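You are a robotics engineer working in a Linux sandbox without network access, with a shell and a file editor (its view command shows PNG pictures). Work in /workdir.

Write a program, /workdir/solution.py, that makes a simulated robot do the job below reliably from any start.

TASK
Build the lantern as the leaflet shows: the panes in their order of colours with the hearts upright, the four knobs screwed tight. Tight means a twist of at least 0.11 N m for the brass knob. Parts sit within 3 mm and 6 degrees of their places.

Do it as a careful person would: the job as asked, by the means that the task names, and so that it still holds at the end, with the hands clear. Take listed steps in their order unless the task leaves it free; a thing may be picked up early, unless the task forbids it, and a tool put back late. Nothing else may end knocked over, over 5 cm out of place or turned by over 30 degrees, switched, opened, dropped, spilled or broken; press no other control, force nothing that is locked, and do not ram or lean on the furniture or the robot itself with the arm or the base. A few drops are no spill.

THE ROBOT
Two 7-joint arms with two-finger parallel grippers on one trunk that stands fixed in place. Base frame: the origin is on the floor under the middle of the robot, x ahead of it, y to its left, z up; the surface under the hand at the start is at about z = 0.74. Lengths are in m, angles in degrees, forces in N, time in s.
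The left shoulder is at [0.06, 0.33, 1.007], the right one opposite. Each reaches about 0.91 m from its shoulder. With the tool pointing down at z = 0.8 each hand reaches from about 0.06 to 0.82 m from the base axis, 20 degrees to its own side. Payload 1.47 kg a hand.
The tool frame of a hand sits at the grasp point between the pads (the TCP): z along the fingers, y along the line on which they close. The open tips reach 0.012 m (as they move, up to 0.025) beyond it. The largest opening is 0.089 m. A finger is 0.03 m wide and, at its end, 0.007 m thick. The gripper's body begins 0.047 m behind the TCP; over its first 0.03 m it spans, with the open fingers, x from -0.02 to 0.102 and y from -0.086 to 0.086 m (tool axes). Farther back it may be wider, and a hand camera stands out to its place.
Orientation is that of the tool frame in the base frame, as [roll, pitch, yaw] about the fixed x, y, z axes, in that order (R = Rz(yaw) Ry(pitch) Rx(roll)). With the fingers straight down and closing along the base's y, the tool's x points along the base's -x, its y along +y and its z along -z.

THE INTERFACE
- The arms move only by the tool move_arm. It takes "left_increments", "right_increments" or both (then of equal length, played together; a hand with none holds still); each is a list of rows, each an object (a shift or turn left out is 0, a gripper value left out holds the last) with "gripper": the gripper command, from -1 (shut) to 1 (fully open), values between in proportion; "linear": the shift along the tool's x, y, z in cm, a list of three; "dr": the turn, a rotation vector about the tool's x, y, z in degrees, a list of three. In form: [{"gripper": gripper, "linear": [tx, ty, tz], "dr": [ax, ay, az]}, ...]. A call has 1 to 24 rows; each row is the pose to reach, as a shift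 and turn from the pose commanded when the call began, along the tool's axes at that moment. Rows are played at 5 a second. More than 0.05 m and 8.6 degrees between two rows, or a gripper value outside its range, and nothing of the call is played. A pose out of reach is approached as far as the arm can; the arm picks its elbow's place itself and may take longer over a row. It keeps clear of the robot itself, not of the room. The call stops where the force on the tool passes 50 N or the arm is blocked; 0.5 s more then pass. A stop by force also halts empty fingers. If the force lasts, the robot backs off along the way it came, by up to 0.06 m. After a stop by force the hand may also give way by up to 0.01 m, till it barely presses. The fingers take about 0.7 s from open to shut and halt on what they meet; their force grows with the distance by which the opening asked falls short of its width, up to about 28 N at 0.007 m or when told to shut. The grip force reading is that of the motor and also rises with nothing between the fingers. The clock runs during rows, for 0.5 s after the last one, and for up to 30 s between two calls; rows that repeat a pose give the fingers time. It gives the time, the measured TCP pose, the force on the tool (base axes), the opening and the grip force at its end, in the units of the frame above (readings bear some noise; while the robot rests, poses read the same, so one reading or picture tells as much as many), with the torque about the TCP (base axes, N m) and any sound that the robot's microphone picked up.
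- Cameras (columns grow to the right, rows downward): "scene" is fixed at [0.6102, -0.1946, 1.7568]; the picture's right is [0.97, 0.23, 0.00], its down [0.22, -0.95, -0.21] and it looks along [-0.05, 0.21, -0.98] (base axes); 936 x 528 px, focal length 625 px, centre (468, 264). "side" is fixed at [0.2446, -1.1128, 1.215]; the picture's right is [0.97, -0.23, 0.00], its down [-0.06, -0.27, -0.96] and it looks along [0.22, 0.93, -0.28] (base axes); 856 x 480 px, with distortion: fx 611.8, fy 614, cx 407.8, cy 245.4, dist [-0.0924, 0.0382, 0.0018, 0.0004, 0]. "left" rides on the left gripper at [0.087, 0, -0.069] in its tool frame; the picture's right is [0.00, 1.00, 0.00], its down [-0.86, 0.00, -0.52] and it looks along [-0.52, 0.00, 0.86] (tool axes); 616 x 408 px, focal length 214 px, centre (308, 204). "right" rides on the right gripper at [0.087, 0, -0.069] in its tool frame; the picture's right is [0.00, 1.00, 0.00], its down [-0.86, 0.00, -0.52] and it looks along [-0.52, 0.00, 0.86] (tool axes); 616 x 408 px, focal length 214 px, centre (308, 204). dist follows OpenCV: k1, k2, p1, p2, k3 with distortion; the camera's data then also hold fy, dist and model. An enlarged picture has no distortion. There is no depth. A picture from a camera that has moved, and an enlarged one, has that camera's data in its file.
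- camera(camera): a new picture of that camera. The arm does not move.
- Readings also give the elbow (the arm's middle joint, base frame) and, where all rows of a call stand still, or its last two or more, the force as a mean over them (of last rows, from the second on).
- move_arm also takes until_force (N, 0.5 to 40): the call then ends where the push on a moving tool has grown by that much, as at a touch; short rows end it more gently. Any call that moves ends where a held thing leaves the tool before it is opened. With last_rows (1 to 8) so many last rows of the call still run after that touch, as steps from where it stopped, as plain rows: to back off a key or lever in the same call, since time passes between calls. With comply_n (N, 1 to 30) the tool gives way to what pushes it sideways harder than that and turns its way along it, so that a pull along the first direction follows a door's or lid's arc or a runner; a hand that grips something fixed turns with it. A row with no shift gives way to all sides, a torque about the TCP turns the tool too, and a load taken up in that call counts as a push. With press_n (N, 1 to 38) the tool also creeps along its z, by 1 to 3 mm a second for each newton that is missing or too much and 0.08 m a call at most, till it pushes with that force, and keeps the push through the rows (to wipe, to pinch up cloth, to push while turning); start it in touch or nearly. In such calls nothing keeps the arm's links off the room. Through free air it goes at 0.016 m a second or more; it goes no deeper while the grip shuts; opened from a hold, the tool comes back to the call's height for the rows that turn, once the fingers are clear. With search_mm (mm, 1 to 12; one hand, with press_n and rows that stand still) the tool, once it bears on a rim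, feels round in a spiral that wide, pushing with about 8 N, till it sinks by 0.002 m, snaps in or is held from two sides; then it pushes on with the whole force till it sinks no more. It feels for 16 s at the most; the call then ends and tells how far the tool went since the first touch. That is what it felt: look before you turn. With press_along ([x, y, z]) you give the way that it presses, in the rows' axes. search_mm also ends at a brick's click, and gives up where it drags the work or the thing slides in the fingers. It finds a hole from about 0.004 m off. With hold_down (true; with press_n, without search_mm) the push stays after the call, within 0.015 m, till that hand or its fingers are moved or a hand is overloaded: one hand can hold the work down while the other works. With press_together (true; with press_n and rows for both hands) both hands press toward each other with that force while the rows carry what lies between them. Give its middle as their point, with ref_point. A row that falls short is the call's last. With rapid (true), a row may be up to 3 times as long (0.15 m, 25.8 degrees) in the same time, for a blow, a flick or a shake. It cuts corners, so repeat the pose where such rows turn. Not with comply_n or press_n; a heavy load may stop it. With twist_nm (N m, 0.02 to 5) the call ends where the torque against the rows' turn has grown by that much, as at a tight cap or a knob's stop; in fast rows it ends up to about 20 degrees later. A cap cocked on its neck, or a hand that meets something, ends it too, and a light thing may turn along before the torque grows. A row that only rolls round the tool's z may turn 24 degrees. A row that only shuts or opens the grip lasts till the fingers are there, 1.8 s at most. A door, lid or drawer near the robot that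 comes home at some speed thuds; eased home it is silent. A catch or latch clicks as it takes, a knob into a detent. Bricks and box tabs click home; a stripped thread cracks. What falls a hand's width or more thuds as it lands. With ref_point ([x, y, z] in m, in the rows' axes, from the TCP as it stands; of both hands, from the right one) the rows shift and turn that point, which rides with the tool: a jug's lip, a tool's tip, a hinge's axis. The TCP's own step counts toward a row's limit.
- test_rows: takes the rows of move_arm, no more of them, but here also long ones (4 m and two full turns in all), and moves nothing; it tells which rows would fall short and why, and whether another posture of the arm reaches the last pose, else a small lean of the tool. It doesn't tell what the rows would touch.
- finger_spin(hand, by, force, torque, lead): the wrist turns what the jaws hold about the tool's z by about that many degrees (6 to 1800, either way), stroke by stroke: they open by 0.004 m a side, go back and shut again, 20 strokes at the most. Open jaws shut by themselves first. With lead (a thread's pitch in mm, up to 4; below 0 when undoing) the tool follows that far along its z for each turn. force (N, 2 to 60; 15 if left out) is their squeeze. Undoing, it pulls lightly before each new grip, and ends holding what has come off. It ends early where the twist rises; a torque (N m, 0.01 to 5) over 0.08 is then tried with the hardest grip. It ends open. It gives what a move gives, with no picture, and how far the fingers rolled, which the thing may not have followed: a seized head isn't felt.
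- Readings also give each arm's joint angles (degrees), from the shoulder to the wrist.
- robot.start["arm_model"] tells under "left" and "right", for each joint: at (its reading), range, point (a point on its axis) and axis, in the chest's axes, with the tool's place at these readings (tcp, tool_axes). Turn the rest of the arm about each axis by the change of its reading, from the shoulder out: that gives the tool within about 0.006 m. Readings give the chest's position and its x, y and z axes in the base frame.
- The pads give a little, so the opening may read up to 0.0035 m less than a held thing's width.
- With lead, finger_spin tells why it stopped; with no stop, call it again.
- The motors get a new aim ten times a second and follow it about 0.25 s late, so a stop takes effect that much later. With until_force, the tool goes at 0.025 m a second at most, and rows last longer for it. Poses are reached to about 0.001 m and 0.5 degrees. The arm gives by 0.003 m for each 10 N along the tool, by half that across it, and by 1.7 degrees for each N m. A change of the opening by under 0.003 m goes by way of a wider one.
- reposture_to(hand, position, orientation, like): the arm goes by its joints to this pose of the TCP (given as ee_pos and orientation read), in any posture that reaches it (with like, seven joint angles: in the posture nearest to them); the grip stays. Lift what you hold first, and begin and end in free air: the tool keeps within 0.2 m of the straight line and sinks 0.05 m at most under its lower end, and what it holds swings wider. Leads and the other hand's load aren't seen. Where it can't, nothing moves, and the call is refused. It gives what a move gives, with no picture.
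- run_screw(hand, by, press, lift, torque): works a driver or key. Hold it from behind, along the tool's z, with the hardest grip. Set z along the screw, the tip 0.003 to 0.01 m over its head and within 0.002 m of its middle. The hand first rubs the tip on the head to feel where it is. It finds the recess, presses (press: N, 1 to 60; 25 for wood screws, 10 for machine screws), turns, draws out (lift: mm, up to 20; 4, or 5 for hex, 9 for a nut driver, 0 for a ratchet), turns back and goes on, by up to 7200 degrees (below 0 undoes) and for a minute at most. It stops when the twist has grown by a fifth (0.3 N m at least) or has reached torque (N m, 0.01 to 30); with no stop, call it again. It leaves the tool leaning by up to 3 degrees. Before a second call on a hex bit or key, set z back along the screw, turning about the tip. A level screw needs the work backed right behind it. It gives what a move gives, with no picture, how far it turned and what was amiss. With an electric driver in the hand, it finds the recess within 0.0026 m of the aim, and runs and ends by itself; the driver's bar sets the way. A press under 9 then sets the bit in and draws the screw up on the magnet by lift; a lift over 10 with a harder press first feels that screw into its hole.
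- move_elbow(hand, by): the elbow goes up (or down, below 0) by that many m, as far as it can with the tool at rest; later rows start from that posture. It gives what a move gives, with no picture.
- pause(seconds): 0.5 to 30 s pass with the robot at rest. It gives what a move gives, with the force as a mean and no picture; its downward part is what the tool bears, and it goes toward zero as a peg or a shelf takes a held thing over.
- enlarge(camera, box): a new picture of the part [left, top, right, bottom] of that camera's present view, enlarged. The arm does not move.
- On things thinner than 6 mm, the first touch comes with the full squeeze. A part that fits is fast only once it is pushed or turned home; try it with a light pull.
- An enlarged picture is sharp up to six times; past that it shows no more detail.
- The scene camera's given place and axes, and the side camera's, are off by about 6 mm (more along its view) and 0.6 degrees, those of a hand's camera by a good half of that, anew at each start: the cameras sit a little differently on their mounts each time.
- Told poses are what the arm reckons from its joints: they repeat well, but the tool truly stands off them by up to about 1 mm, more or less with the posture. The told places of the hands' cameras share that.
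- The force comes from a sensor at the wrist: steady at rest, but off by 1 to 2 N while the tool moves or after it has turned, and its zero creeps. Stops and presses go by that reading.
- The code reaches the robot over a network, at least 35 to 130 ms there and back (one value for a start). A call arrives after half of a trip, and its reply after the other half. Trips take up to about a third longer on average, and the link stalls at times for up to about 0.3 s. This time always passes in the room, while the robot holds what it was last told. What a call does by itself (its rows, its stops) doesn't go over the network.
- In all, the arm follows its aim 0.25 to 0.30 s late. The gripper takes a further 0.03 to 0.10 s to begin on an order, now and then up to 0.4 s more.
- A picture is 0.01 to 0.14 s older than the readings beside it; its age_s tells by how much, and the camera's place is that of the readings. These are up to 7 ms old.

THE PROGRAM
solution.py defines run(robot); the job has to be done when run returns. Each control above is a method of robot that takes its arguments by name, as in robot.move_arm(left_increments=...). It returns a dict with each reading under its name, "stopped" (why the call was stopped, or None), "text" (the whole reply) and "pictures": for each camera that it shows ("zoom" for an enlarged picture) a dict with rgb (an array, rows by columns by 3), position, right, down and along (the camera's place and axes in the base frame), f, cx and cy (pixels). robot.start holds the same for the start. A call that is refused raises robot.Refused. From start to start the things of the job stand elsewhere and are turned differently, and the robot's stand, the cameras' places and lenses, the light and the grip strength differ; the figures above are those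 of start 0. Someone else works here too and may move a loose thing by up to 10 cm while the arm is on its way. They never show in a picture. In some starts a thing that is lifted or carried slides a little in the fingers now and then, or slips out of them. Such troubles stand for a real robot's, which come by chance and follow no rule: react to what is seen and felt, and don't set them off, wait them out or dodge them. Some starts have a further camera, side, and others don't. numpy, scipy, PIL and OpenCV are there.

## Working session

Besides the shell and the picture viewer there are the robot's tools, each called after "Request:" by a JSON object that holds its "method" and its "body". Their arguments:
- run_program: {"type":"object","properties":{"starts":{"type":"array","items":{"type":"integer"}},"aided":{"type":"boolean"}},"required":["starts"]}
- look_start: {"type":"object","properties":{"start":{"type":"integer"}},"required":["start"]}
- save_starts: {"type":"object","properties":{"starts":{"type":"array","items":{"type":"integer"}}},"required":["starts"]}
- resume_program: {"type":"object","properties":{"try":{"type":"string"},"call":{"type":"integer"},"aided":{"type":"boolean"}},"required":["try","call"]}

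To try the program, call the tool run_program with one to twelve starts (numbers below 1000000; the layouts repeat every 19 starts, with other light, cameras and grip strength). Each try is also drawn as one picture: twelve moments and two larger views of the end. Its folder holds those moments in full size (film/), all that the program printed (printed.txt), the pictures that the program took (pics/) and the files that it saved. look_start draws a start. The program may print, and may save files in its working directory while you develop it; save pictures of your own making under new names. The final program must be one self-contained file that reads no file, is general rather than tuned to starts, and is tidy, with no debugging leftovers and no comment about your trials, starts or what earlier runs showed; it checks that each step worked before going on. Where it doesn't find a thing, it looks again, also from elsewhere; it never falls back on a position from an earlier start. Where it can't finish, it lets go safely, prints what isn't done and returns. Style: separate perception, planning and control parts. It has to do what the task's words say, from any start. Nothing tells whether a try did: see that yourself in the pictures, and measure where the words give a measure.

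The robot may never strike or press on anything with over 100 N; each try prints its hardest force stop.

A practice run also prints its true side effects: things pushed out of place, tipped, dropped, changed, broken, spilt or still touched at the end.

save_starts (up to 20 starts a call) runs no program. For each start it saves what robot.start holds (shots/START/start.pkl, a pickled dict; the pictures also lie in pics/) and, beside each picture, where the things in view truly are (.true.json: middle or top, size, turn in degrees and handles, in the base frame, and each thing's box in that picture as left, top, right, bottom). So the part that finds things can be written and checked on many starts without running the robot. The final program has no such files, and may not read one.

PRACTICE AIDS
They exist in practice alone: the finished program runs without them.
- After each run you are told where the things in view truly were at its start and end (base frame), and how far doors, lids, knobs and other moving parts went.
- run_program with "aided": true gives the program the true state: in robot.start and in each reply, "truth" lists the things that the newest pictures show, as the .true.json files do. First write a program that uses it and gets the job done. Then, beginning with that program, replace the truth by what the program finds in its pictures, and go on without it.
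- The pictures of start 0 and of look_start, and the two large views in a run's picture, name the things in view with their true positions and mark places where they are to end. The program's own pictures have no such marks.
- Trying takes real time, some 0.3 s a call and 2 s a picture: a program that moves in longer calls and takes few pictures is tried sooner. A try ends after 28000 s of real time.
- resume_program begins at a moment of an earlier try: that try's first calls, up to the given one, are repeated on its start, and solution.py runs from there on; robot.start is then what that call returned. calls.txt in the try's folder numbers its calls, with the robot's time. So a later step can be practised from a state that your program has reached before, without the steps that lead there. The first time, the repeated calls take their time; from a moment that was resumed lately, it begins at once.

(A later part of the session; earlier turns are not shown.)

```bash
cd /workdir; cat src/60_job.py; cat dev/log.py
```

```text
# ======================================================================================================================
# The job
# ======================================================================================================================

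class Job:
    def __init__(self, robot):
        self.worker = Worker(robot)
        self.bench, self.steps = self.worker.bench, leaflet_steps()
        self.tight = set()

    def missing(self, shape):
        return sum(slot.shape is shape and slot.name not in self.bench.built for slot in self.steps)

    # Getting to know the table

    def get_ready(self):
        """Find the base, learn the cameras' mounts from it, and find everything else."""
        worker, bench = self.worker, self.bench
        overviews = worker.overviews()
        view = next(overviews)
        sighting = find_base_roughly(view, table_places(table_outline(view), 5 * MM), 5 * MM, 15 * MM)
        elsewhere = (find_base_roughly(other, level_grid(*WORK_AREA, 6 * MM), 6 * MM, 5 * MM) for other in overviews)
        found = sighting or next(filter(None, elsewhere), None)
        if not found:
            raise Trouble("the base was not found")
        bench.base = Thing(BASE, upright(*found.pose[:2, 3], TABLE_Z, wrap(yaw_of(found.pose), 90)))
        for side in reversed(SIDES):
            self.calibrate_hand(side)
        if sighting and apart(sighting.pose, bench.base.pose) < 40 * MM:
            change, _ = calibrate([view], [sighting], SceneCamera.MOUNT_SPREADS, bench.base, 0.3 * MM)
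            worker.scene.mount, view = worker.scene.mount @ change, view.remounted(change)
        bench.table = table_outline(view)
        bench.leaflet = find_leaflet(view, bench.table)
        self.take_stock(view)

    def calibrate_hand(self, side):
        worker, bench, camera = self.worker, self.bench, self.worker.cameras[side]
        views, sightings = [], []
        for roll in HANDEDNESS[side] * np.array([125, 5, -115]):
            outward = azimuth(side, bench.base.pose[:3, 3])
            position = at_height(moved(bench.base.pose, -45 * MM * toward(outward)), bench.skyline + 45 * MM)[:3, 3]
            worker.travel(within_reach(side, tool_down(position, outward + roll), 15 * MM), side, WIDEST, rest=3)
            if camera.white is None:
                camera.white = camera.view().white
            doubt = 15 * MM if sightings else 40 * MM
            view = camera.view([bench.base], doubt)
            sighting = find_base_roughly(view, places_near(bench.base.pose, doubt, 3 * MM), 3 * MM, 5 * MM)
            if not sighting:
                raise Lost("the base is not where it was seen")
            sighting = turned_like(sighting, bench.base.pose)
            bench.base = Thing(BASE, upright(*sighting.pose[:2, 3], TABLE_Z, yaw_of(sighting.pose)))
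            views.append(view)
            sightings.append(sighting)
        change, base = calibrate(views, sightings, HandCamera.MOUNT_SPREADS, bench.base, 10 * MM)
        if base.support < SURE:
            raise Trouble(f"the views of the {side} camera don't agree")
        camera.mount, bench.base = camera.mount @ change, base

    def take_stock(self, view):
        """Find all loose parts, and the holders under them, in a view of the whole table."""
        bench = self.bench
        bench.loose = []

        def find(shape, step, count):
            places = table_places(bench.table, step, [thing for thing in (bench.leaflet, bench.base) if thing])
            return find_standing(view, shape, places, step, bench.things(but=bench.holders), count)[:count]

        def hold(holder):
            bench.holders = [thing for thing in bench.holders if thing.shape is not holder.shape] + [holder]

        if self.missing(ROOF):
            for roof in find(ROOF, 5 * MM, 1):
                bench.loose.append(roof)
                if not any(thing.shape is REST for thing in bench.holders):
                    hold(Thing(REST, at_height(roof.pose, TABLE_Z)))
        stands = find(FULL_STAND, 4 * MM, 1) if self.missing(POST) == 4 else []
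        if stands:
            hold(Thing(STAND, at_height(stands[0].pose, TABLE_Z)))
            bench.loose += [Thing(POST, stands[0].pose @ upright(*peg, POST.foot), stands[0].support)
                            for peg in rectangle(PEG_OFFSET, PEG_OFFSET)]
        for shape in (POST, *PANES.values(), KNOB, LIGHT)[len(stands):]:
            if self.missing(shape):
                bench.loose += find(shape, 3 * MM, self.missing(shape))
        panes = [thing for thing in bench.loose if thing.shape in PANES.values()]
        if len(panes) == 4:
            hold(rack_under(panes))
        for thing in bench.loose:
            thing.pose = at_height(thing.pose, TABLE_Z + thing.shape.foot)

    def survey(self, sought):
        """Find everything anew. A part of the sought shape is looked for in any pose, from elsewhere too if need be."""
        bench, overviews = self.bench, self.worker.overviews()
        view = next(overviews)
        bench.lantern = find_lantern(view, bench.lantern, table_places(bench.table, 5 * MM))
        self.take_stock(view)
        if sought and self.missing(sought):
            any(self.seek(sought, overview) for overview in itertools.chain([view], overviews))

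    def seek(self, shape, view):
        """Complete the stock of one shape with parts that may have fallen. Returns whether it is complete."""
        bench, count = self.bench, self.missing(shape)
        found = [thing for thing in bench.loose if thing.shape is shape]
        bench.loose = [thing for thing in bench.loose if thing.shape is not shape]
        ruled_out = [thing for thing in [*bench.built.values(), *bench.phantoms] if thing.shape is shape]

        def new(things):
            return [thing for thing in things if all(np.linalg.norm(thing.middle - other.middle) > 15 * MM
                                                     for other in ruled_out)]

        plain = [thing for thing in new(found) if thing.support > (0.75 if shape.gloss else 0.85)]
        if len(plain) < count:
            others, places = [*bench.built.values(), *plain], table_places(bench.table, 4 * MM)
            for picture in (view.without([*bench.things(but=bench.holders), *plain], bench.table), view):
                tumbled = new(find_tumbled(picture, shape, places, 4 * MM, TABLE_Z + 10 * MM, others, 24))
                found += tumbled
                if len(distinct(plain + tumbled, 0.88, 40 * MM)) >= count:
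                    break
            for roof in (part for part in others if part.shape is ROOF):
                found += find_tumbled(view, shape, places_near(roof.pose, BASE_HALF, 4 * MM), 4 * MM,
                                      roof.pose[2, 3] + ROOF_THICKNESS, others, 6)
        found = distinct(plain + sorted(new(found), key=lambda thing: -thing.support), LIKELY, 20 * MM)[:count]
        bench.loose += [thing if thing in plain else Thing(shape, thing.pose) for thing in found]
        return len(found) == count

    def slide_lantern(self, shunned=None):
        """Slide the lantern to where both hands reach it, away from the shunned part. Returns whether it was moved."""
        worker, bench = self.worker, self.bench
        for _ in range(4):
            slide = plan_base_slide(bench, shunned)
            if np.allclose(slide.goal, bench.base.pose, atol=12 * MM if shunned else 0):
                return False
            if not slide.in_the_way:
                break
            thing = slide.in_the_way[0]
            if not worker.put_aside(thing, usual_side(thing.shape), [slide.swept]):
                raise Trouble(f"the {thing.shape.name} can't be moved out of the base's way")
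        transfer = plan_lantern_grasp(bench, worker.readiness)
        if transfer is None:
            return False
        over = within_reach(transfer.side, at_height(transfer.pick, bench.skyline + 25 * MM))
        worker.travel(over, transfer.side, transfer.grasp.opening)
        hold = inverse(bench.base.pose) @ transfer.pick
        worker.look_at_lantern()
        worker.expect_free(worker.hand.go(raised(bench.base.pose @ hold, 20 * MM), step=STEADY))
        worker.close_on(bench.base.pose @ hold, transfer.grasp)
        worker.hand.go(slide.goal @ hold, step=5 * MM, until_force=8)
        motion = worker.hand.aim @ inverse(bench.base.pose @ hold)
        bench.lantern = on_table([part.carried(motion) for part in bench.lantern])
        worker.hand.grip(transfer.grasp.opening)
        worker.rise()
        worker.look_at_lantern()
        if apart(bench.base.pose, slide.goal) > 10 * MM:
            raise Trouble("the base didn't slide all the way")
        return True

    # The leaflet's steps

    def fetch(self, slot):
        """Pick up a part for the slot. Returns the transfer, or None if the part turns out to be in its place.

        A part that has fallen, or that no hand can bring from where it is, is first moved to a handier place.
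        """
        worker, bench, place = self.worker, self.bench, self.bench.place_of(slot)
        small = slot.shape in (KNOB, LIGHT)
        side = max(SIDES, key=lambda side: min(reach_margin(side, tool_down(place[:3, 3] + (0, 0, 0.06), 0)), 5 * MM)
                   + MM * (side == usual_side(slot.shape)))

        def plan(thing, pose=None):
            if thing.stands or not (small or slot.shape is POST):
                return plan_transfer(bench, thing, like_poses(slot.shape, place), slot.entry + SIGHTING_GAP,
                                     worker.readiness, (0,) if small else LEANS, None if small else bench.base.middle, pose)
            return None

        def made_handier(thing):
            return (worker.put_aside(thing, side, useful=plan if slot.shape in PANES.values() else None)
                    or worker.drag_out(thing) or worker.clear_around(thing)
                    or depth_inside(footprint(bench.base), thing.middle) < 0 and self.slide_lantern(thing))

        looked_at = []
        for _ in range(9):
            parts = [thing for thing in bench.loose if thing.shape is slot.shape]
            if not parts:
                raise Lost(f"no {slot.shape.name} is in sight")
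            for thing in parts:
                if not thing.support:
                    looking = worker.side_for(thing)
                    worker.locate(thing, looking, azimuth(looking, thing.middle) + HANDEDNESS[looking] * 100, WIDEST)
                    looked_at.append(thing)
                if thing.stands and np.linalg.norm((thing.pose - self.expected(slot).pose)[:3, 3]) < 2.5 * MM:
                    bench.loose.remove(thing)
                    return None
            costs = {thing: transfer.cost for thing, transfer in zip(parts, map(plan, parts)) if transfer}
            for thing in sorted(parts, key=lambda thing: (thing.stands, costs.get(thing, math.inf))):
                if thing in costs:
                    transfer = worker.take(thing, plan)
                    if transfer:
                        return transfer
                elif thing not in looked_at:
                    thing.support = 0.0
                elif not made_handier(thing):
                    continue
                break
            else:
                break
        raise Trouble(f"no hand can bring the {slot.name} to its place")

    def expected(self, slot):
        """The slot's part as it should be by now: a knob stands higher till it is tight."""
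        loose = slot.shape is KNOB and slot.name not in self.tight
        return Thing(slot.shape, raised(self.bench.place_of(slot), KNOB_TRAVEL * loose))

    def sight(self, slot, in_base):
        """Hold the load over its place and see both in one picture. Returns the view, the lantern and the load."""
        worker, bench = self.worker, self.bench
        goal = bench.base.pose @ in_base
        over = at_height(goal, max(goal[2, 3] + slot.entry + SIGHTING_GAP, TABLE_Z + ROD_TOP + 10 * MM))
        if slot.shape in PANES.values():
            over = moved(over, 14 * MM * over[:3, 1] * np.sign(over[:3, 1] @ (SHOULDERS[worker.side] - over[:3, 3])))
        tool = within_reach(worker.side, worker.tool_for(over))
        worker.travel(worker.beside(tool) if slot.shape is ROOF or worker.load.grasp.drop else tool, rest=3)
        view, held = worker.look_at_load(bench.lantern)
        if held.pose[2, 3] < over[2, 3] - 6 * MM:
            worker.expect_free(worker.hand.go(raised(worker.hand.aim, over[2, 3] - held.pose[2, 3]), step=GENTLE, rest=3))
            view, held = worker.look_at_load(bench.lantern)
        return view, worker.track_lantern(view, [held]), held

    def put_in(self, slot, transfer):
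        """Fit the held part into its slot."""
        worker, bench, place = self.worker, self.bench, transfer.place
        if slot.shape is KNOB:
            place = tool_down(place[:3, 3], azimuth(worker.side, place[:3, 3]) + MOST_ROLL)
        in_base = inverse(bench.base.pose) @ place @ inverse(transfer.grasp.pose)
        for _ in range(3):
            view, lantern, held = self.sight(slot, in_base)
            goal = lantern[0].pose @ in_base
            try:
                if slot.shape is KNOB:
                    return self.start_knob(slot, goal)
                if slot.shape in PANES.values():
                    return slide_in(worker, goal, *find_grooves(view, lantern, goal, [held]))
                return thread_on(worker, slot, goal)
            except Trouble as trouble:
                if not worker.load:
                    raise
                print(f"Trying again: {trouble}.")
        raise Trouble(f"the {slot.name} doesn't fit as it is held")

    def start_knob(self, slot, goal):
        """Once its thread may have caught, the knob counts as a part of the lantern and is never lifted."""
        worker = self.worker
        set_on_rod(worker, slot, goal)
        load, worker.load = worker.load, None
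        self.bench.built[slot.name] = self.expected(slot)
        if not thread_catches(worker.hand):
            del self.bench.built[slot.name]
            worker.load = load
            worker.check_load()
            raise Trouble("the knob's thread hasn't caught")

    def install(self, slot):
        felt = True
        if slot.name not in self.bench.built:
            transfer = self.fetch(slot)
            try:
                if transfer:
                    self.put_in(slot, transfer)
            except Slipped:
                felt = False
                if apart(self.worker.hand.pose, self.bench.place_of(slot)) > 40 * MM:
                    raise
            self.bench.built[slot.name] = self.expected(slot)
            self.worker.let_go()
        self.inspect(slot, felt)

    def inspect(self, slot, felt=True):
        """See that the part sits in its place, looking from up to three sides."""
        worker, bench = self.worker, self.bench

        def sits():
            view = worker.camera.view(bench.lantern, 8 * MM)
            try:
                lantern = worker.track_lantern(view)
            except Lost:
                return False
            part = lantern[1 + list(bench.built).index(slot.name)]
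            return sits_in_place(view, part, [thing for thing in lantern if thing is not part] + worker.helping_hand, felt)

        if worker.side and felt and sits():
            return
        side = worker.side_for(bench.base)
        for pose in worker.viewpoints(side, bench.built[slot.name], yaw_of(worker.hands[side].aim)):
            worker.travel(pose, side, 50 * MM)
            if sits():
                return
        del bench.built[slot.name]
        self.tight.discard(slot.name)
        raise Lost(f"the {slot.name} doesn't sit in its place")

    def square_posts(self):
        """A pane on its way in can turn a post on its rod: look from above, and push such posts square."""
        worker, bench = self.worker, self.bench
        side = worker.side_for(bench.base)
        for _ in range(6):
            outward = azimuth(side, bench.base.middle)
            yaw = outward + math.copysign(120, worker.hands[side].roll)
            yaw -= wrap(yaw - yaw_of(bench.base.pose), 90)
            over = tool_down((*(bench.base.middle - 60 * MM * toward(yaw))[:2], bench.skyline + 30 * MM), yaw)
            worker.travel(within_reach(side, over), side, 5 * MM, rest=3)
            view, lantern = worker.look_at_lantern()
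            turns = [(abs(post_turn(view, post, [part for part in lantern if part is not post])), post)
                     for post in lantern if post.shape is POST]
            turn, post = max(turns, key=lambda option: option[0])
            if turn < 3.7:
                return
            push_square(worker, post)
        if turn > 6:
            raise Trouble("a post stays turned on its rod")

    def tighten(self, slot):
        """Screw a knob tight with the hand on its side, while the other hand keeps the lantern from turning."""
        worker, bench = self.worker, self.bench
        if slot.name not in bench.built:
            self.install(slot)
        side, helper = SIDES if slot.pose[1, 3] > 0 else reversed(SIDES)
        if worker.helper != helper or worker.hands[helper].force[2] < 3:
            knobs = [self.expected(other) for other in self.steps
                     if other.shape is KNOB and other.pose[1, 3] * slot.pose[1, 3] > 0]
            worker.steady(helper, plan_steadying(bench, helper, knobs))
        grasp = grasps_of(KNOB, (0,))[0]

        def hold():
            position = apply(bench.place_of(slot), grasp.pose[:3, 3]) + (0, 0, MM)
            return tool_down(position, azimuth(side, position) + MOST_ROLL - 8)

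        worker.travel(within_reach(side, raised(hold(), 42 * MM)), side, grasp.opening)
        self.inspect(slot)
        worker.travel(within_reach(side, raised(hold(), 42 * MM)), side, grasp.opening, rest=0)
        worker.close_on(hold(), grasp)
        screw_tight(worker, grasp.opening, hold())
        self.tight.add(slot.name)
        bench.built[slot.name] = self.expected(slot)
        worker.let_go()
        self.inspect(slot)

    # The whole

    def persist(self, step, *slots, tries=8):
        """Do a step. After a trouble, free the hand, look around if something is amiss, and do the step again."""
        bench, lost = self.bench, False
        for attempt in range(tries):
            try:
                if attempt:
                    self.worker.free_hand()
                    if (lost or attempt > 1) and bench.table is not None:
                        self.survey(slots[0].shape if slots else None)
                    if slots and slots[0].shape in PANES.values():
                        self.square_posts()
                    lost = False
                step(*slots)
                bench.phantoms = []
                return
            except Trouble as trouble:
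                print(f"Trouble: {trouble}.")
                lost = lost or isinstance(trouble, Lost)
                if attempt == tries - 1:
                    raise

    def prepare(self):
        for side, hand in self.worker.hands.items():
            hand.swing_to(parking_pose(side))
        self.persist(self.get_ready)
        self.persist(self.slide_lantern)

    def build(self):
        self.prepare()
        for slot in self.steps:
            if slot.name not in self.bench.built:
                if slot.shape is ROOF:
                    self.persist(self.square_posts, tries=3)
                self.persist(self.install, slot)
        for slot in sorted((slot for slot in self.steps if slot.shape is KNOB), key=lambda slot: slot.pose[1, 3] < 0):
            self.persist(self.tighten, slot)

    def finish(self):
        """Let go safely, take the hands away and tell what isn't done."""
        worker = self.worker
        for action in (worker.free_hand, worker.free_hand, worker.park, worker.park):
            try:
                action()
            except Trouble as trouble:
                print(f"Trouble: {trouble}.")
        undone = [f"the {slot.name} is not in place" for slot in self.steps if slot.name not in self.bench.built]
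        undone += [f"the {name} is not tight" for name, part in self.bench.built.items()
                   if part.shape is KNOB and name not in self.tight]
        print(f"Not done: {', '.join(undone)}." if undone else "The lantern is built and its four knobs are tight.")


def run(robot):
    job = Job(robot)
    try:
        job.build()
    except Exception as error:
        print(f"Giving up: {error!r}")
    job.finish()
import pickle, time, traceback, os
np.set_printoptions(precision=1,suppress=True,linewidth=200)
_LOG=open('log.txt','w'); _G={'n':0,'calls':0,'views':{}}
def L(*a):
    w=_G.get('w'); print('%4.0f #%d'%(w.link.readings['time'] if w else 0,_G['calls']),*a,file=_LOG,flush=True)
def P6(p): return '[%.1f %.1f %.1f|%.1f %.1f %.1f]'%(*(p[:3,3]*1000),*lean_of(p)[:2],yaw_of(p))
def D6(p): return '[%.2f %.2f %.2f|%.2f %.2f %.2f]'%(*(p[:3,3]*1000),*turn_of(p))
def TH(t): return 'None' if t is None else '%s %s %.2f'%(t.shape.name,P6(t.pose),t.support)
def hook(owner,name,after=None,before=None):
    f=owner[name] if isinstance(owner,dict) else getattr(owner,name)
    def g(*a,**k):
        if before: before(*a,**k)
        r=f(*a,**k)
        if after: after(r,*a,**k)
        return r
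    owner.__setitem__(name,g) if isinstance(owner,dict) else setattr(owner,name,g)
def _call(r,link,control,**k):
    _G['calls']+=1
    if r.get('truth') and r.get('pictures'): _G['truth']=r['truth']
    t=r.get('text','')
    for word in('thud','crack','click'):
        if word in t: L('SOUND',word)
    if r.get('stopped') and 'as much as was asked' not in r['stopped']: L('STOP',r['stopped'][:150])
def _view(v,cam,*a,**k):
    n=_G['n']=_G['n']+1; name='v%03d'%n; v.cache['name']=name
    cv2.imwrite(name+'.png',v.rgb[...,::-1]); w=_G['w']; h=getattr(cam,'hand',None)
    _G['views'][name]=dict(picture={k:v.picture[k] for k in('f','cx','cy')},pose=v.pose,white=v.white,tool=h and h.pose,opening=h and h.opening,side=h and h.side,truth=_G.get('truth'),
        things=[(t.shape.name,t.pose) for t in w.bench.things()],nl=len(w.bench.lantern),table=w.bench.table,load=w.load and (w.load.shape.name,w.load.in_tool))
    pickle.dump(_G['views'],open('views.pkl','wb'))
def _state(job,*a,**k):
    w,b=job.worker,job.bench; pk=lambda t:t and (t.shape.name,t.pose)
    pickle.dump(dict(side=w.side,aims={s:h.aim for s,h in w.hands.items()},cams={s:(c.mount,c.white,c.seat) for s,c in w.cameras.items()},scene=w.scene.mount,table=b.table,leaflet=pk(b.leaflet),base=pk(b.base),
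        holders=[pk(t) for t in b.holders],loose=[pk(t) for t in b.loose],built={k:pk(t) for k,t in b.built.items()},helper=w.helper,job=dict(tight=set(job.tight))),open('state%d.pkl'%_G['calls'],'wb'))
    L('=====',*[getattr(x,'name',getattr(x,'__name__','')) for x in a])
VN=lambda v:v.cache.get('name')
hook(Worker,'__init__',lambda r,w,*a:_G.update(w=w))
hook(Link,'call',_call); hook(HandCamera,'view',_view); hook(SceneCamera,'view',_view); hook(Job,'persist',None,_state)
_ti=Trouble.__init__
Trouble.__init__=lambda s,*a:(_ti(s,*a),L('TROUBLE',*a))[0]
_g=globals()
hook(_g,'calibrate',lambda r,*a:L('calib',D6(r[0]),TH(r[1])))
hook(_g,'refind',lambda r,v,t,*a:L('refind',VN(v),TH(r),'' if r is None else (r.pose-t.pose)[:3,3]*1000))
hook(_g,'fit_lantern',lambda r,v,l,*a:L('lantern',VN(v),r and D6(inverse(l[0].pose)@r[0].pose),r and ' '.join('%.2f'%t.support for t in r)))
hook(_g,'fit_in_hand',lambda r,v,g,tool,*a:L('inhand',VN(v),'d',(inverse(tool)@(r.pose-g.pose))[:3,3]*1000,turn_of(inverse(tool)@r.pose@inverse(g.pose)@tool),'%.2f'%r.support))
hook(_g,'find_grooves',lambda r,v,l,p,*a:L('grooves',*[apply(inverse(p),x)*1000 for x in r]))
hook(_g,'plan_base_slide',lambda r,b,*a:L('slide',P6(r.goal),[t.shape.name for t in r.in_the_way]))
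def _roll(r,h,a,**k):
    if 'twist_nm' in k: L('roll',bool(r),'%.0f -> j7 %.0f j3 %.0f'%(a,h.roll,h.elbow_swing),h.pose[:3,3]*1000,'F',h.force)
hook(Hand,'roll_by',_roll)
hook(Hand,'spin_till',lambda r,h,t,p:L('spin',r,t,h.link.readings.get('rolled'),h.pose[:3,3]*1000,'j7 %.0f'%h.roll))
hook(_g,'plan_drag',lambda r,b,t:L('plan_drag',TH(t),r and (r.side,P6(r.pick),(r.place-r.pick)[:3,3]*1000)))
hook(Job,'take_stock',lambda r,j,*a:L('stock','; '.join('%s %.0f %.0f %.2f'%(t.shape.name[:5],*(t.pose[:2,3]*1000),t.support) for t in j.bench.loose)))
hook(Hand,'feel_toward',lambda r,h,p,f,s:L('  feel',r,'off',(h.pose-p)[:3,3]*1000,'F',h.force,'w %.1f'%(h.opening*1000)))
hook(Hand,'settle_at',lambda r,h,p,pt=(0,0,0),*a:L('  settle',(apply(h.pose,pt)-apply(p,pt))*1000))
hook(Worker,'take',lambda r,w,t,*a:r and L('took',r.side,TH(t),'cost %.1f w %.1f j3 %.0f'%(r.cost,w.hand.opening*1000,w.hand.elbow_swing)))
hook(_g,'screw_tight',lambda r,w,*a:L('tight, helper',w.hands[w.helper].force))
hook(_g,'thread_catches',lambda r,h:L('catches',r,'F',h.force))
def _sits(r,v,part,others,felt):
    s=fit([v],[part],resting(part.shape,2*MM,1.0),others)[0]; L('sits',r,VN(v),(s.middle-part.middle)*1000,'%.2f'%s.support)
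hook(_g,'sits_in_place',_sits)
def _true_turn(p): return [wrap(t['yaw']-b['yaw'],90) for t in _G.get('truth') or [] if t['name']=='grooved post' and np.hypot(*(t['centre'][:2]-p.pose[:2,3]))<.01 for b in _G['truth'] if b['name']=='lantern base']
hook(_g,'post_turn',lambda r,v,p,o:L('post_turn',VN(v),'%.1f'%r,_true_turn(p)))
hook(_g,'pin_down',lambda r,vs,t,o:L('pin_down',*map(VN,vs),TH(t),'->',TH(r),r and 'tilt %.0f'%tilt_of(r.pose)))
hook(Job,'seek',lambda r,j,s,v:L('seek',r,VN(v),*[TH(t) for t in j.bench.loose if t.shape is s]))
hook(Worker,'steady',lambda r,w,s,p:L('steady',s,P6(p),(w.hands[s].pose-p)[:3,3]*1000,'F',w.hands[s].force))
hook(Worker,'set_down',lambda r,w,p:L('set_down',P6(p)))
hook(_g,'seat',lambda r,w,g:L('seat %.1f'%(r*1000)))
hook(_g,'push_square',lambda r,w,p:L('pushed',TH(p)))
_build=Job.build
def _b(job):
    try: _build(job)
    except Trouble: raise
    except Exception: L(traceback.format_exc()); print(traceback.format_exc()[-600:]); raise
Job.build=_b
```

```bash
cd /workdir; ls runs/023_start398 runs/023_start398/film
```

```text
runs/023_start398:
calls.txt
film
film.png
log.txt
pics
printed.txt
solution.py
state102.pkl
state159.pkl
state178.pkl
state222.pkl
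state253.pkl
state285.pkl
state305.pkl
state327.pkl
state329.pkl
state352.pkl
state36.pkl
state374.pkl
state413.pkl
state436.pkl
state533.pkl
state584.pkl
state6.pkl
state622.pkl
state64.pkl
state672.pkl
state84.pkl
v001.png
v002.png
v003.png
v004.png
v005.png
v006.png
v007.png
v008.png
v009.png
v010.png
v011.png
v012.png
v013.png
v014.png
v015.png
v016.png
v017.png
v018.png
v019.png
v020.png
v021.png
v022.png
v023.png
v024.png
v025.png
v026.png
v027.png
v028.png
v029.png
v030.png
v031.png
v032.png
v033.png
v034.png
v035.png
v036.png
v037.png
v038.png
v039.png
v040.png
v041.png
v042.png
v043.png
v044.png
v045.png
v046.png
v047.png
v048.png
v049.png
v050.png
v051.png
v052.png
v053.png
v054.png
v055.png
v056.png
v057.png
v058.png
v059.png
v060.png
v061.png
v062.png
v063.png
v064.png
v065.png
v066.png
v067.png
v068.png
v069.png
v070.png
v071.png
v072.png
v073.png
v074.png
v075.png
v076.png
v077.png
v078.png
v079.png
v080.png
v081.png
v082.png
v083.png
v084.png
v085.png
v086.png
v087.png
v088.png
v089.png
v090.png
v091.png
v092.png
v093.png
v094.png
v095.png
v096.png
v097.png
v098.png
v099.png
v100.png
v101.png
v102.png
v103.png
v104.png
v105.png
views.pkl

runs/023_start398/film:
00_0s.png
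01_45s.png
02_113s.png
03_158s.png
04_268s.png
05_409s.png
06_631s.png
07_863s.png
08_1016s.png
09_1192s.png
10_1485s.png
11_1682s.png
```

View /workdir/runs/023_start398/film.png

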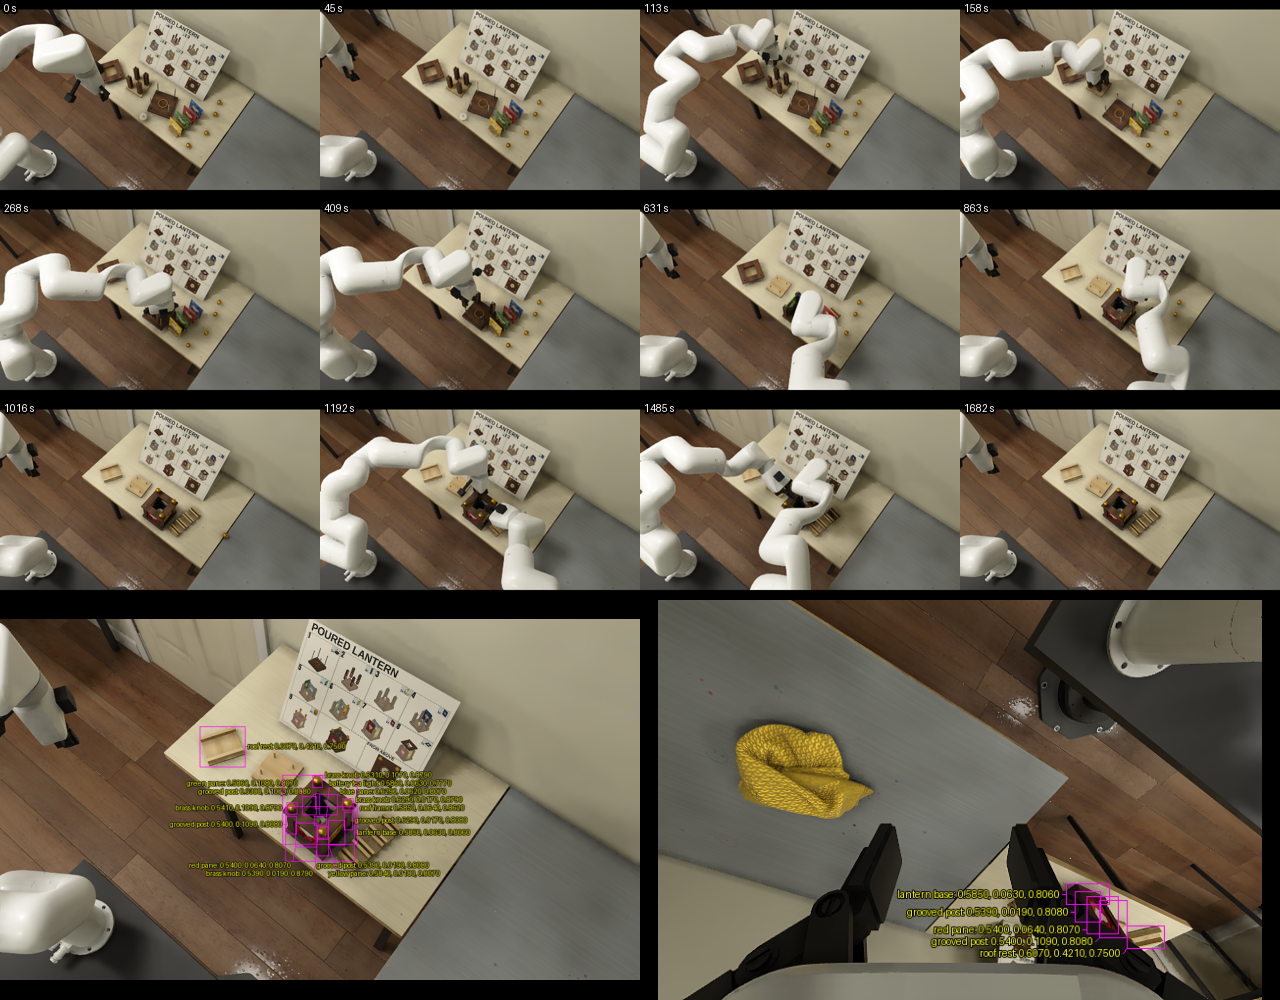

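```bash
cd /workdir; for s in 382 395 393; do echo == $s; grep -E 'spin|===== tighten|tight,|roll ' runs/023_start$s/log.txt | awk '/===== tighten/{f=1} f' | cut -c1-120 | grep -B1 -E 'spin' | head -40; done
```

```text
== 382
 826 #406 roll True 320 -> j7 -132 j3 44 [573.1 115.7 896.1] F [0.6 0.3 0.1]
 845 #410 spin True 0.14 None [572.8 115.7 896.9] j7 149
 855 #411 spin False 0.24 None [573.  115.4 896.3] j7 42
 867 #412 spin True 0.14 None [573.  115.8 896.6] j7 41
--
 951 #448 roll False 332 -> j7 -163 j3 30 [490.5  80.6 895.2] F [ 1.7 -0.6 -2.3]
 968 #452 spin False 0.14 None [489.2  80.5 896.4] j7 55
 975 #458 roll True 334 -> j7 162 j3 2 [490.2  81.5 896.6] F [ 0.3 -0.2  0. ]
 988 #460 spin True 0.14 None [489.9  81.2 896.9] j7 153
 998 #461 spin False 0.24 None [489.5  81.5 897.2] j7 44
1011 #462 spin True 0.14 None [489.3  81.3 897.4] j7 34
--
1160 #536 roll True 317 -> j7 -18 j3 22 [611.4  33.2 896.6] F [ 3.4 -2.5 -0.1]
1172 #540 spin False 0.14 None [611.2  33.7 896.2] j7 50
1180 #546 roll True 328 -> j7 110 j3 16 [609.3  34.9 896.5] F [-3.8 -2.1  1. ]
1198 #551 spin True 0.14 None [609.8  33.1 897.5] j7 152
1207 #552 spin False 0.24 None [611.5  33.8 897.3] j7 47
1220 #553 spin True 0.14 None [611.6  33.1 897.4] j7 42
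--
1282 #587 roll True 327 -> j7 46 j3 20 [529.2  -3.9 896.2] F [ 0.3 -1.6 -0.2]
1294 #591 spin False 0.14 None [529.2  -3.6 896.5] j7 57
--
1360 #629 roll True 328 -> j7 6 j3 15 [529.4  -4.1 896.5] F [-2.6 -2.6  1.6]
1373 #633 spin False 0.14 None [529.8  -3.7 896.9] j7 55
1380 #638 roll True 329 -> j7 90 j3 29 [529.5  -3.3 896.4] F [-0.3  3.   0.6]
1398 #643 spin True 0.14 None [529.4  -3.6 896. ] j7 140
1408 #644 spin False 0.24 None [529.5  -4.1 895.9] j7 36
1420 #645 spin True 0.14 None [531.   -3.2 896.8] j7 31
== 395
 960 #461 roll True 315 -> j7 -141 j3 54 [621.6  56.6 896.3] F [ 0.4  1.7 -0.1]
 980 #465 spin True 0.14 None [621.7  56.8 897. ] j7 122
 989 #466 spin False 0.24 None [621.4  57.6 897.4] j7 15
1002 #467 spin True 0.14 None [621.3  57.7 897.6] j7 7
--
1089 #504 roll True 323 -> j7 -118 j3 32 [531.1  61.9 895.7] F [-2.  -0.9  0.3]
1107 #508 spin True 0.14 None [531.7  62.4 895.9] j7 152
1116 #509 spin False 0.24 None [531.9  62.2 896. ] j7 46
1129 #510 spin True 0.14 None [531.4  62.2 896.1] j7 46
--
1241 #557 roll True 315 -> j7 -125 j3 51 [616.5 -33.6 895.3] F [ 3.7 -0.6 -0.3]
1261 #562 spin True 0.14 None [617.9 -34.6 897.1] j7 142
1270 #563 spin False 0.24 None [615.5 -35.6 897. ] j7 32
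1282 #564 spin True 0.14 None [615.2 -35.5 897. ] j7 29
--
1361 #596 roll True 323 -> j7 -149 j3 23 [527.  -27.7 896.2] F [1.2 0.2 0.2]
1380 #600 spin True 0.14 None [527.2 -28.2 897.1] j7 145
1389 #601 spin False 0.24 None [526.9 -28.7 896.8] j7 38
1402 #602 spin True 0.14 None [526.9 -29.1 897.3] j7 28
== 393
 852 #398 roll True 316 -> j7 -130 j3 51 [600.   76.  896.8] F [4.  1.6 0.1]
 873 #402 spin True 0.14 None [599.   76.3 897.7] j7 124
 887 #403 spin True 0.24 None [599.   76.6 897.8] j7 96
--
 967 #438 roll True 330 -> j7 -106 j3 24 [513.4 101.9 896.3] F [-0.1  0.1  0. ]
 988 #443 spin True 0.14 None [512.2 103.  895.9] j7 145
 997 #444 spin False 0.24 None [513.3 102.1 896.1] j7 36
1010 #445 spin True 0.14 None [513.3 102.  896.3] j7 36
--
1123 #491 roll False 315 -> j7 -147 j3 54 [574.4 -10.7 896.1] F [ 0.  -2.7 -0.1]
1143 #495 spin True 0.14 None [574.7 -10.7 896.5] j7 125
1152 #496 spin False 0.24 None [574.7 -10.7 896. ] j7 15
1164 #497 spin True 0.14 None [574.2 -10.7 896.6] j7 10
--
1252 #530 roll False 324 -> j7 -156 j3 20 [488.1  14.8 895.8] F [ 1.5  0.9 -2.2]
1277 #534 spin True 0.14 None [487.7  14.7 896.6] j7 138
1287 #535 spin False 0.24 None [488.3  14.8 896.3] j7 30
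1300 #536 spin True 0.14 None [487.8  14.3 896.6] j7 29
```

```bash
cd /workdir; grep -n -B14 -A14 "TROUBLE the base didn" runs/023_start394/log.txt | cut -c1-170; echo; grep -n -B32 -A22 "TROUBLE nothing bears" runs/023_start396/log.txt | cut -c1-190
```

```text
1-  14 #6 ===== get_ready
2-  38 #24 calib [-0.57 2.32 -0.67|0.23 -0.17 -0.18] base [589.0 49.4 740.0|-0.0 0.0 2.5] 0.87
3-  66 #36 calib [-0.64 0.06 1.38|-0.18 0.15 0.08] base [588.6 50.8 740.0|-0.0 0.0 3.1] 0.90
4-  66 #36 calib [-2.21 -10.02 -3.71|-0.07 -0.08 0.02] base [588.6 50.9 740.0|-0.0 0.0 3.1] 0.98
5-  66 #36 stock roof  648 364 0.98; post 602 215 0.91; post 542 217 0.91; post 540 157 0.91; post 600 155 0.91; blue  640 -151 0.97; green 551 -160 0.91; yello 506 -164 
6-  66 #36 ===== slide_lantern
7-  66 #36 slide [558.6 35.8 740.0|-0.0 0.0 3.1] []
8-  84 #38 lantern v010 [-0.17 -0.72 0.37|0.01 0.07 -0.03] 0.94
9-  91 #42   settle [ 1.1  0.2 -0.3]
10-  93 #43   feel False off [-0.6  0.1  0.2] F [-0.1  0.2  0. ] w 64.9
11-  99 #48 lantern v011 [0.94 -0.50 0.53|0.02 0.06 0.02] 0.93
12:  99 #48 TROUBLE the base didn't slide all the way
13- 102 #50 slide [557.8 34.2 740.0|-0.0 -0.0 3.1] []
14- 104 #52 lantern v012 [-0.25 -0.20 0.42|0.00 0.07 -0.04] 0.94
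15- 107 #54   settle [ 0.4 -0.1  0.5]
16- 109 #55   feel False off [ 0.1 -0.1 -0.5] F [ 0.2  0.2 -0.6] w 64.4
17- 116 #60 lantern v013 [-0.70 -0.46 0.43|0.01 0.05 0.03] 0.94
18- 116 #60 ===== install back left post
19- 119 #62 refind v014 post [602.9 214.6 751.1|-0.3 -0.3 -92.5] 0.91 [ 0.7  0.  -0.9]
20- 128 #67   settle [ 0.6  0.1 -0. ]
21- 131 #68   feel False off [-0.3  0.3  0.1] F [ 0.   0.1 -0.1] w 37.5
22- 134 #70 took left post [603.1 214.5 752.1|0.1 0.0 -92.8] 0.00 cost 1.4 w 20.0 j3 5
23- 140 #72 inhand v016 d [-0.5  0.3 -1.1] [-0.1  0.1 -0. ] 0.93
24- 140 #72 lantern v016 [-0.25 0.06 0.09|-0.01 0.04 -0.09] 0.91
25- 143 #73   settle [-0.1 -0.3  0.3]
26- 145 #74   feel False off [-0.2  0.2  0. ] F [-0.5  0.  -0.6] w 20.0

221- 745 #367 roll False 333 -> j7 -166 j3 0 [473.8 -70.5 900. ] F [-1.2 -0.1  4. ]
222- 750 #371 catches True F [-2.2 -0.3  1. ]
223- 752 #374 lantern v069 [-0.43 -0.05 -0.11|0.04 0.04 -0.11] 0.86 0.00 0.69 0.97 0.14 0.00 0.00 0.00 0.00 0.00 0.80 0.03 0.78 0.96
224- 752 #374 sits True v069 [-0.1 -0.2  0.5] 0.93
225- 752 #374 ===== install front left knob
226- 759 #378 pin_down v070 v071 knob [510.1 -159.1 740.0|-0.0 0.0 0.0] 0.00 -> knob [509.4 -159.1 740.8|0.8 0.9 -117.3] 0.95 tilt 1
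227- 766 #380 refind v072 knob [509.4 -159.3 740.4|0.2 0.4 -117.3] 0.92 [ 0.  -0.2 -0.4]
228- 772 #383   settle [-0.3 -0.   0.1]
229- 774 #384   feel False off [-0.4 -0.2 -0.1] F [0.1 0.5 0.1] w 38.4
230- 778 #386 took right knob [510.0 -159.5 740.6|0.0 0.2 -117.3] 0.00 cost 2.8 w 21.7 j3 4
231- 780 #388 inhand v074 d [-0.3  0.2 -0.5] [ 0. -0.  0.] 0.59
232- 783 #389   settle [0.1 0.3 0.7]
233- 785 #390   feel False off [-0.4  0.4  0.5] F [ 0.1  0.3 -0.5] w 21.7
234- 787 #391   feel True off [-0.1  0.2  8.3] F [0.  0.  0.2] w 21.7
235- 790 #393 set_down [620.0 -160.0 740.0|-0.0 0.0 -83.1]
236- 797 #397 pin_down v075 v076 knob [620.0 -160.0 740.0|-0.0 0.0 -83.1] 0.00 -> knob [619.2 -158.8 740.5|0.7 0.5 -1.9] 0.94 tilt 1
237- 804 #399 refind v077 knob [619.5 -158.8 740.3|0.8 0.3 -1.9] 0.90 [ 0.2 -0.  -0.2]
238- 808 #401 TROUBLE the knob has moved
239- 817 #407 pin_down v079 v080 knob [619.5 -158.8 740.3|0.8 0.3 -1.9] 0.00 -> None None
240- 817 #407 TROUBLE the knob is not where it was seen
241- 824 #420 lantern v081 [-0.77 -0.75 0.41|0.30 0.09 0.05] 0.98 0.00 0.00 0.00 0.00 0.91 0.00 0.00 0.00 0.00 0.91 1.00 1.00 0.82
242- 824 #420 stock knob 620 -73 1.00
243- 824 #420 seek True v081 knob [620.3 -73.4 740.0|-0.0 0.0 0.0] 1.00
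244- 835 #426 pin_down v082 v083 knob [620.3 -73.4 740.0|-0.0 0.0 0.0] 0.00 -> knob [620.1 -73.2 740.3|1.2 1.3 141.5] 0.91 tilt 2
245- 848 #428 refind v084 knob [620.5 -73.7 739.9|-0.6 -0.1 141.5] 0.88 [ 0.4 -0.6 -0.4]
246- 855 #431   settle [ 0.4 -0.3 -0.3]
247- 858 #432   feel False off [0.3 0.4 0.1] F [0.4 0.2 0. ] w 38.0
248- 861 #434 took right knob [621.2 -74.1 739.7|-0.5 -0.3 141.5] 0.00 cost 9.3 w 22.0 j3 41
249- 866 #436 inhand v086 d [-4.9 -0.3  4.6] [ 0.  -0.1 -0. ] 0.62
250- 868 #437   settle [ 0.  -0.2 -0. ]
251- 870 #438   feel False off [ 0.2 -0.8 -0.2] F [ 0.1  0.2 -0.5] w 22.0
252- 872 #439   feel False off [ 0.6 -0.2  0.2] F [0.  0.2 0.4] w 22.0
253: 872 #439 TROUBLE nothing bears the knob
254- 879 #442 inhand v087 d [-2.1 -0.1  2.5] [ 0.  -0.1 -0. ] 0.77
255- 887 #443   settle [-0.1 -0.2 -0.4]
256- 889 #444   feel False off [-0.3  0.  -0. ] F [ 0.1 -0.2 -0.3] w 22.0
257- 891 #445   feel True off [0.2 0.2 3.6] F [0.  0.1 0.3] w 22.0
258- 895 #447 set_down [621.1 -73.9 739.9|0.0 0.0 156.5]
259- 903 #458 lantern v088 [-0.01 0.00 0.42|0.30 0.09 -0.01] 0.98 0.00 0.00 0.00 0.00 0.88 0.00 0.00 0.00 0.00 0.91 1.00 1.00 0.82
260- 903 #458 stock knob 620 -72 1.00
261- 903 #458 seek True v088 knob [620.1 -72.5 740.0|-0.0 0.0 0.0] 1.00
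262- 913 #464 pin_down v089 v090 knob [620.1 -72.5 740.0|-0.0 0.0 0.0] 0.00 -> knob [620.0 -72.3 740.0|1.3 0.1 59.0] 0.93 tilt 1
263- 923 #466 refind v091 knob [619.7 -72.6 739.9|0.1 0.3 59.0] 0.98 [-0.3 -0.3 -0.1]
264- 936 #472   settle [-0.4  0.  -0.2]
265- 939 #473   feel False off [-0.4  0.1 -0.1] F [ 0.   0.  -0.3] w 37.6
266- 942 #475 took right knob [620.4 -73.1 740.0|0.1 -0.1 59.0] 0.00 cost 10.3 w 21.7 j3 44
267- 947 #477 inhand v093 d [-3.5 -0.6  2.5] [ 0.  -0.1  0. ] 0.58
268- 948 #478   settle [-0.3  0.2  0.1]
269- 950 #479   feel False off [-0.1  0.5 -0.4] F [-0.2 -0.1 -0.6] w 21.7
270- 953 #480   feel True off [0.4 0.5 2.8] F [ 0.  -0.1  0.2] w 21.7
271- 956 #482 set_down [620.0 -160.0 740.0|-0.0 0.0 76.9]
272- 965 #486 pin_down v094 v095 knob [620.0 -160.0 740.0|-0.0 0.0 76.9] 0.00 -> knob [619.9 -157.5 740.7|1.1 1.0 -118.8] 0.95 tilt 2
273- 972 #488 refind v096 knob [620.2 -157.2 740.5|1.1 0.6 -118.8] 0.94 [ 0.2  0.3 -0.2]
274- 980 #493   settle [-0.6  0.5 -0.2]
275- 983 #494   feel False off [ 0.  -0.3  0.1] F [ 0.3 -0.1  0. ] w 38.0
```

```bash
cd /workdir; grep -n -B48 -A34 "TROUBLE the front right post" runs/023_start398/log.txt | cut -c1-170; grep -h ' seat ' runs/023*/log.txt | awk '{print $NF}' | sort -n | tail -12 | tr '\n' ' '
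```

```text
13- 116 #50   settle [ 0.3 -0.6 -0.2]
14- 118 #51   feel False off [-0.2  0.1 -0.6] F [-0.2 -0.3 -0.1] w 37.2
15- 120 #52   feel True off [ 0.5 -0.2  6.7] F [-0.1  0.1  0.3] w 37.2
16- 123 #54 set_down [710.0 360.0 740.0|-0.0 0.0 22.6]
17- 123 #54 slide [580.1 63.1 740.0|-0.0 0.0 -0.0] []
18- 127 #56 lantern v013 [-0.13 0.03 -0.05|-0.05 -0.01 0.01] 0.93
19- 131 #58   settle [ 0.5 -0.1  0.6]
20- 133 #59   feel False off [-0.1  0.  -0.2] F [0.  0.  0.2] w 64.8
21- 141 #64 lantern v014 [0.41 -0.22 -0.03|-0.06 -0.00 0.48] 0.94
22- 141 #64 ===== install back left post
23- 145 #66 refind v015 post [613.4 216.9 751.1|-0.1 -0.1 5.3] 0.96 [-1.5 -1.5 -0.9]
24- 151 #69   settle [0.1 0.  0.4]
25- 154 #70   feel False off [ 0.3  0.2 -0.2] F [ 0.1 -0.2 -0.1] w 37.6
26- 158 #72 took left post [613.9 217.4 751.7|-0.0 -0.2 5.1] 0.00 cost 1.6 w 19.9 j3 2
27- 167 #75 inhand v017 d [-0.4 -0.5 -1. ] [ 0.1  0.1 -0. ] 0.91
28- 167 #75 lantern v017 [-0.07 0.49 -0.41|0.02 0.02 -0.00] 0.88
29- 173 #78   settle [ 0.3 -0.3  0.4]
30- 176 #79   feel False off [ 0.4 -0.3  0.4] F [-0.2  0.3 -0.1] w 19.9
31- 181 #80   feel False off [-0.1  0.   0. ] F [ 0.2 -0.1 -0.2] w 19.9
32- 183 #81   feel True off [0.5 0.  7.7] F [0.  0.  0.3] w 19.9
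33- 183 #81 seat 0.7
34- 186 #84 lantern v018 [-0.00 -0.34 0.17|0.02 0.14 -0.12] 0.91 0.98
35- 186 #84 sits True v018 [ 0.2  0.2 -0.5] 0.97
36- 186 #84 ===== install back right post
37- 190 #86 refind v019 post [608.0 277.8 750.8|-0.2 -0.3 -85.7] 0.94 [-1.8 -0.4 -1.2]
38- 196 #89   settle [ 0.4  0.3 -0.2]
39- 199 #90   feel False off [-0.1 -0.4 -0.4] F [ 0.  -0.2  0. ] w 37.9
40- 203 #92 took left post [608.7 277.4 752.1|-0.2 -0.1 -85.5] 0.00 cost 1.7 w 19.9 j3 23
41- 212 #95 inhand v021 d [-0.6 -0.1 -1. ] [0. 0. 0.] 0.93
42- 212 #95 lantern v021 [0.49 0.25 -0.14|0.04 0.01 0.05] 0.87 0.74
43- 215 #96   settle [-0.2 -0.2  0.2]
44- 217 #97   feel False off [-0.1 -0.1  0.2] F [ 0.  -0.1 -0.2] w 19.9
45- 222 #98   feel False off [-0.4 -0.3 -0.2] F [ 0.1  0.1 -0.3] w 19.9
46- 225 #99   feel True off [-0.2 -0.5  7. ] F [-0.1  0.1  0.4] w 19.9
47- 225 #99 seat 0.2
48- 228 #102 lantern v022 [-0.01 -0.14 0.05|0.12 0.04 0.00] 0.94 0.87 0.91
49- 228 #102 sits True v022 [ 0.2 -0.4 -0.1] 0.91
50- 228 #102 ===== install front right post
51- 231 #104 refind v023 post [674.1 222.2 751.3|-0.2 -0.3 -174.6] 0.94 [-0.6 -1.2 -0.7]
52- 246 #110   settle [ 0.1 -0.7  0.4]
53- 249 #111   feel False off [-0.   0.3 -1. ] F [ 0.   0.1 -0.3] w 37.9
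54- 252 #113 took left post [672.9 223.7 752.1|0.4 0.1 -175.2] 0.00 cost 1.8 w 19.9 j3 29
55- 261 #115 STOP stopped in row 9 (left hand): the held thing left the tool; the commanded pose is now the measured one
56- 262 #116 TROUBLE the post slipped out of the fingers
57- 268 #120 lantern v025 [-0.21 -0.27 -0.07|0.08 0.06 -0.06] 0.96 0.91 0.80 0.28
58- 268 #120 sits False v025 [ 0.   1.9 -0. ] 0.32
59- 272 #122 lantern v026 [0.01 0.30 0.22|0.11 0.03 -0.08] 0.87 0.89 0.75 0.16
60- 272 #122 sits False v026 [-0.6 -2.7 -0.2] 0.24
61: 272 #122 TROUBLE the front right post doesn't sit in its place
62- 280 #136 lantern v027 [-0.19 -0.33 0.37|0.07 0.10 0.04] 0.91 0.98 0.94
63- 280 #136 stock roof  608 421 1.00; post 669 283 0.93; blue  696 -71 0.88; green 607 -55 0.85; yello 563 -47 0.85; red p 651 -63 0.91; knob 646 -176 1.00; knob 823 -13
64- 280 #136 seek True v027 post [669.0 283.1 752.0|-0.0 0.0 -86.0] 0.93 post [552.1 40.6 749.2|-0.1 0.0 160.6] 0.00
65- 322 #142 pin_down v028 v029 post [552.1 40.6 749.2|-0.1 0.0 160.6] 0.00 -> post [549.4 38.4 758.1|-0.1 -0.1 -18.9] 0.91 tilt 0
66- 347 #144 refind v030 post [548.4 38.0 757.7|-0.3 0.2 -19.2] 0.91 [-1.  -0.4 -0.4]
67- 353 #147   settle [-0.3 -0.4  0.3]
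68- 356 #148   feel False off [-0.1  0.4 -0.1] F [-0.1 -0.4  0.1] w 37.9
69- 360 #150 took left post [549.0 38.4 758.3|-0.1 -0.1 -19.4] 0.00 cost 2.9 w 19.9 j3 5
70- 364 #152 inhand v032 d [-0.5  0.2 -0.5] [-0.2 -0.  -0. ] 0.91
71- 364 #152 lantern v032 [0.46 0.15 0.25|0.10 0.03 0.05] 0.94 0.94 0.87
72- 367 #153   settle [0.1 0.1 0.2]
73- 369 #154   feel False off [0.1 0.4 0.2] F [ 0.2  0.  -0.3] w 19.9
74- 375 #155   feel False off [-0.   0.2  0.3] F [-0.1  0.  -0.2] w 19.9
75- 377 #156   feel True off [0.1 0.  7.5] F [-0.3  0.   0.5] w 19.9
76- 377 #156 seat 0.2
77- 380 #159 lantern v033 [-0.12 0.11 0.35|0.17 0.11 -0.01] 0.96 0.95 0.84 0.93
78- 380 #159 sits True v033 [ 0.2  0.4 -0.5] 0.95
79- 380 #159 ===== install front left post
80- 384 #161 refind v034 post [667.3 281.9 751.2|-0.2 0.0 -85.1] 0.88 [-1.7 -1.1 -0.8]
81- 390 #164   settle [0.  0.1 0.6]
82- 393 #165   feel False off [0.3 0.1 0. ] F [-0.1  0.  -0.1] w 37.9
83- 397 #167 took left post [667.8 282.4 751.8|-0.1 -0.1 -85.1] 0.00 cost 0.7 w 19.9 j3 7
84- 402 #169 inhand v036 d [-0.  -0.2 -1.1] [ 0.   0.2 -0. ] 0.82
85- 402 #169 lantern v036 [-0.28 0.07 0.03|0.01 -0.01 0.00] 0.93 0.74 0.90 0.93
86- 408 #172   settle [-0.5 -0.1 -0. ]
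87- 411 #173   feel False off [-0.2  0.2  0.2] F [ 0.  -0.4  0. ] w 19.9
88- 416 #174   feel False off [-0.1  0.1 -0.1] F [-0.1  0.1 -0.3] w 19.9
89- 418 #175   feel True off [-0.1 -0.2  7.3] F [-0.1 -0.1  0.4] w 19.9
90- 418 #175 seat 0.5
91- 421 #178 lantern v037 [-0.11 0.44 0.23|-0.08 0.05 -0.13] 0.87 0.87 0.92 0.81 0.96
92- 421 #178 sits True v037 [-0.7  0.1 -0.8] 0.97
93- 421 #178 ===== install tea light
94- 426 #180 refind v038 tea light [711.7 359.6 739.8|-0.6 0.0 -0.0] 1.00 [-1.  -0.7 -0.2]
95- 432 #183   settle [-0.2 -0.3 -0. ]
0.7 0.7 0.7 0.9 0.9 0.9 1.0 1.2 1.8 2.6 3.5 3.9 
```

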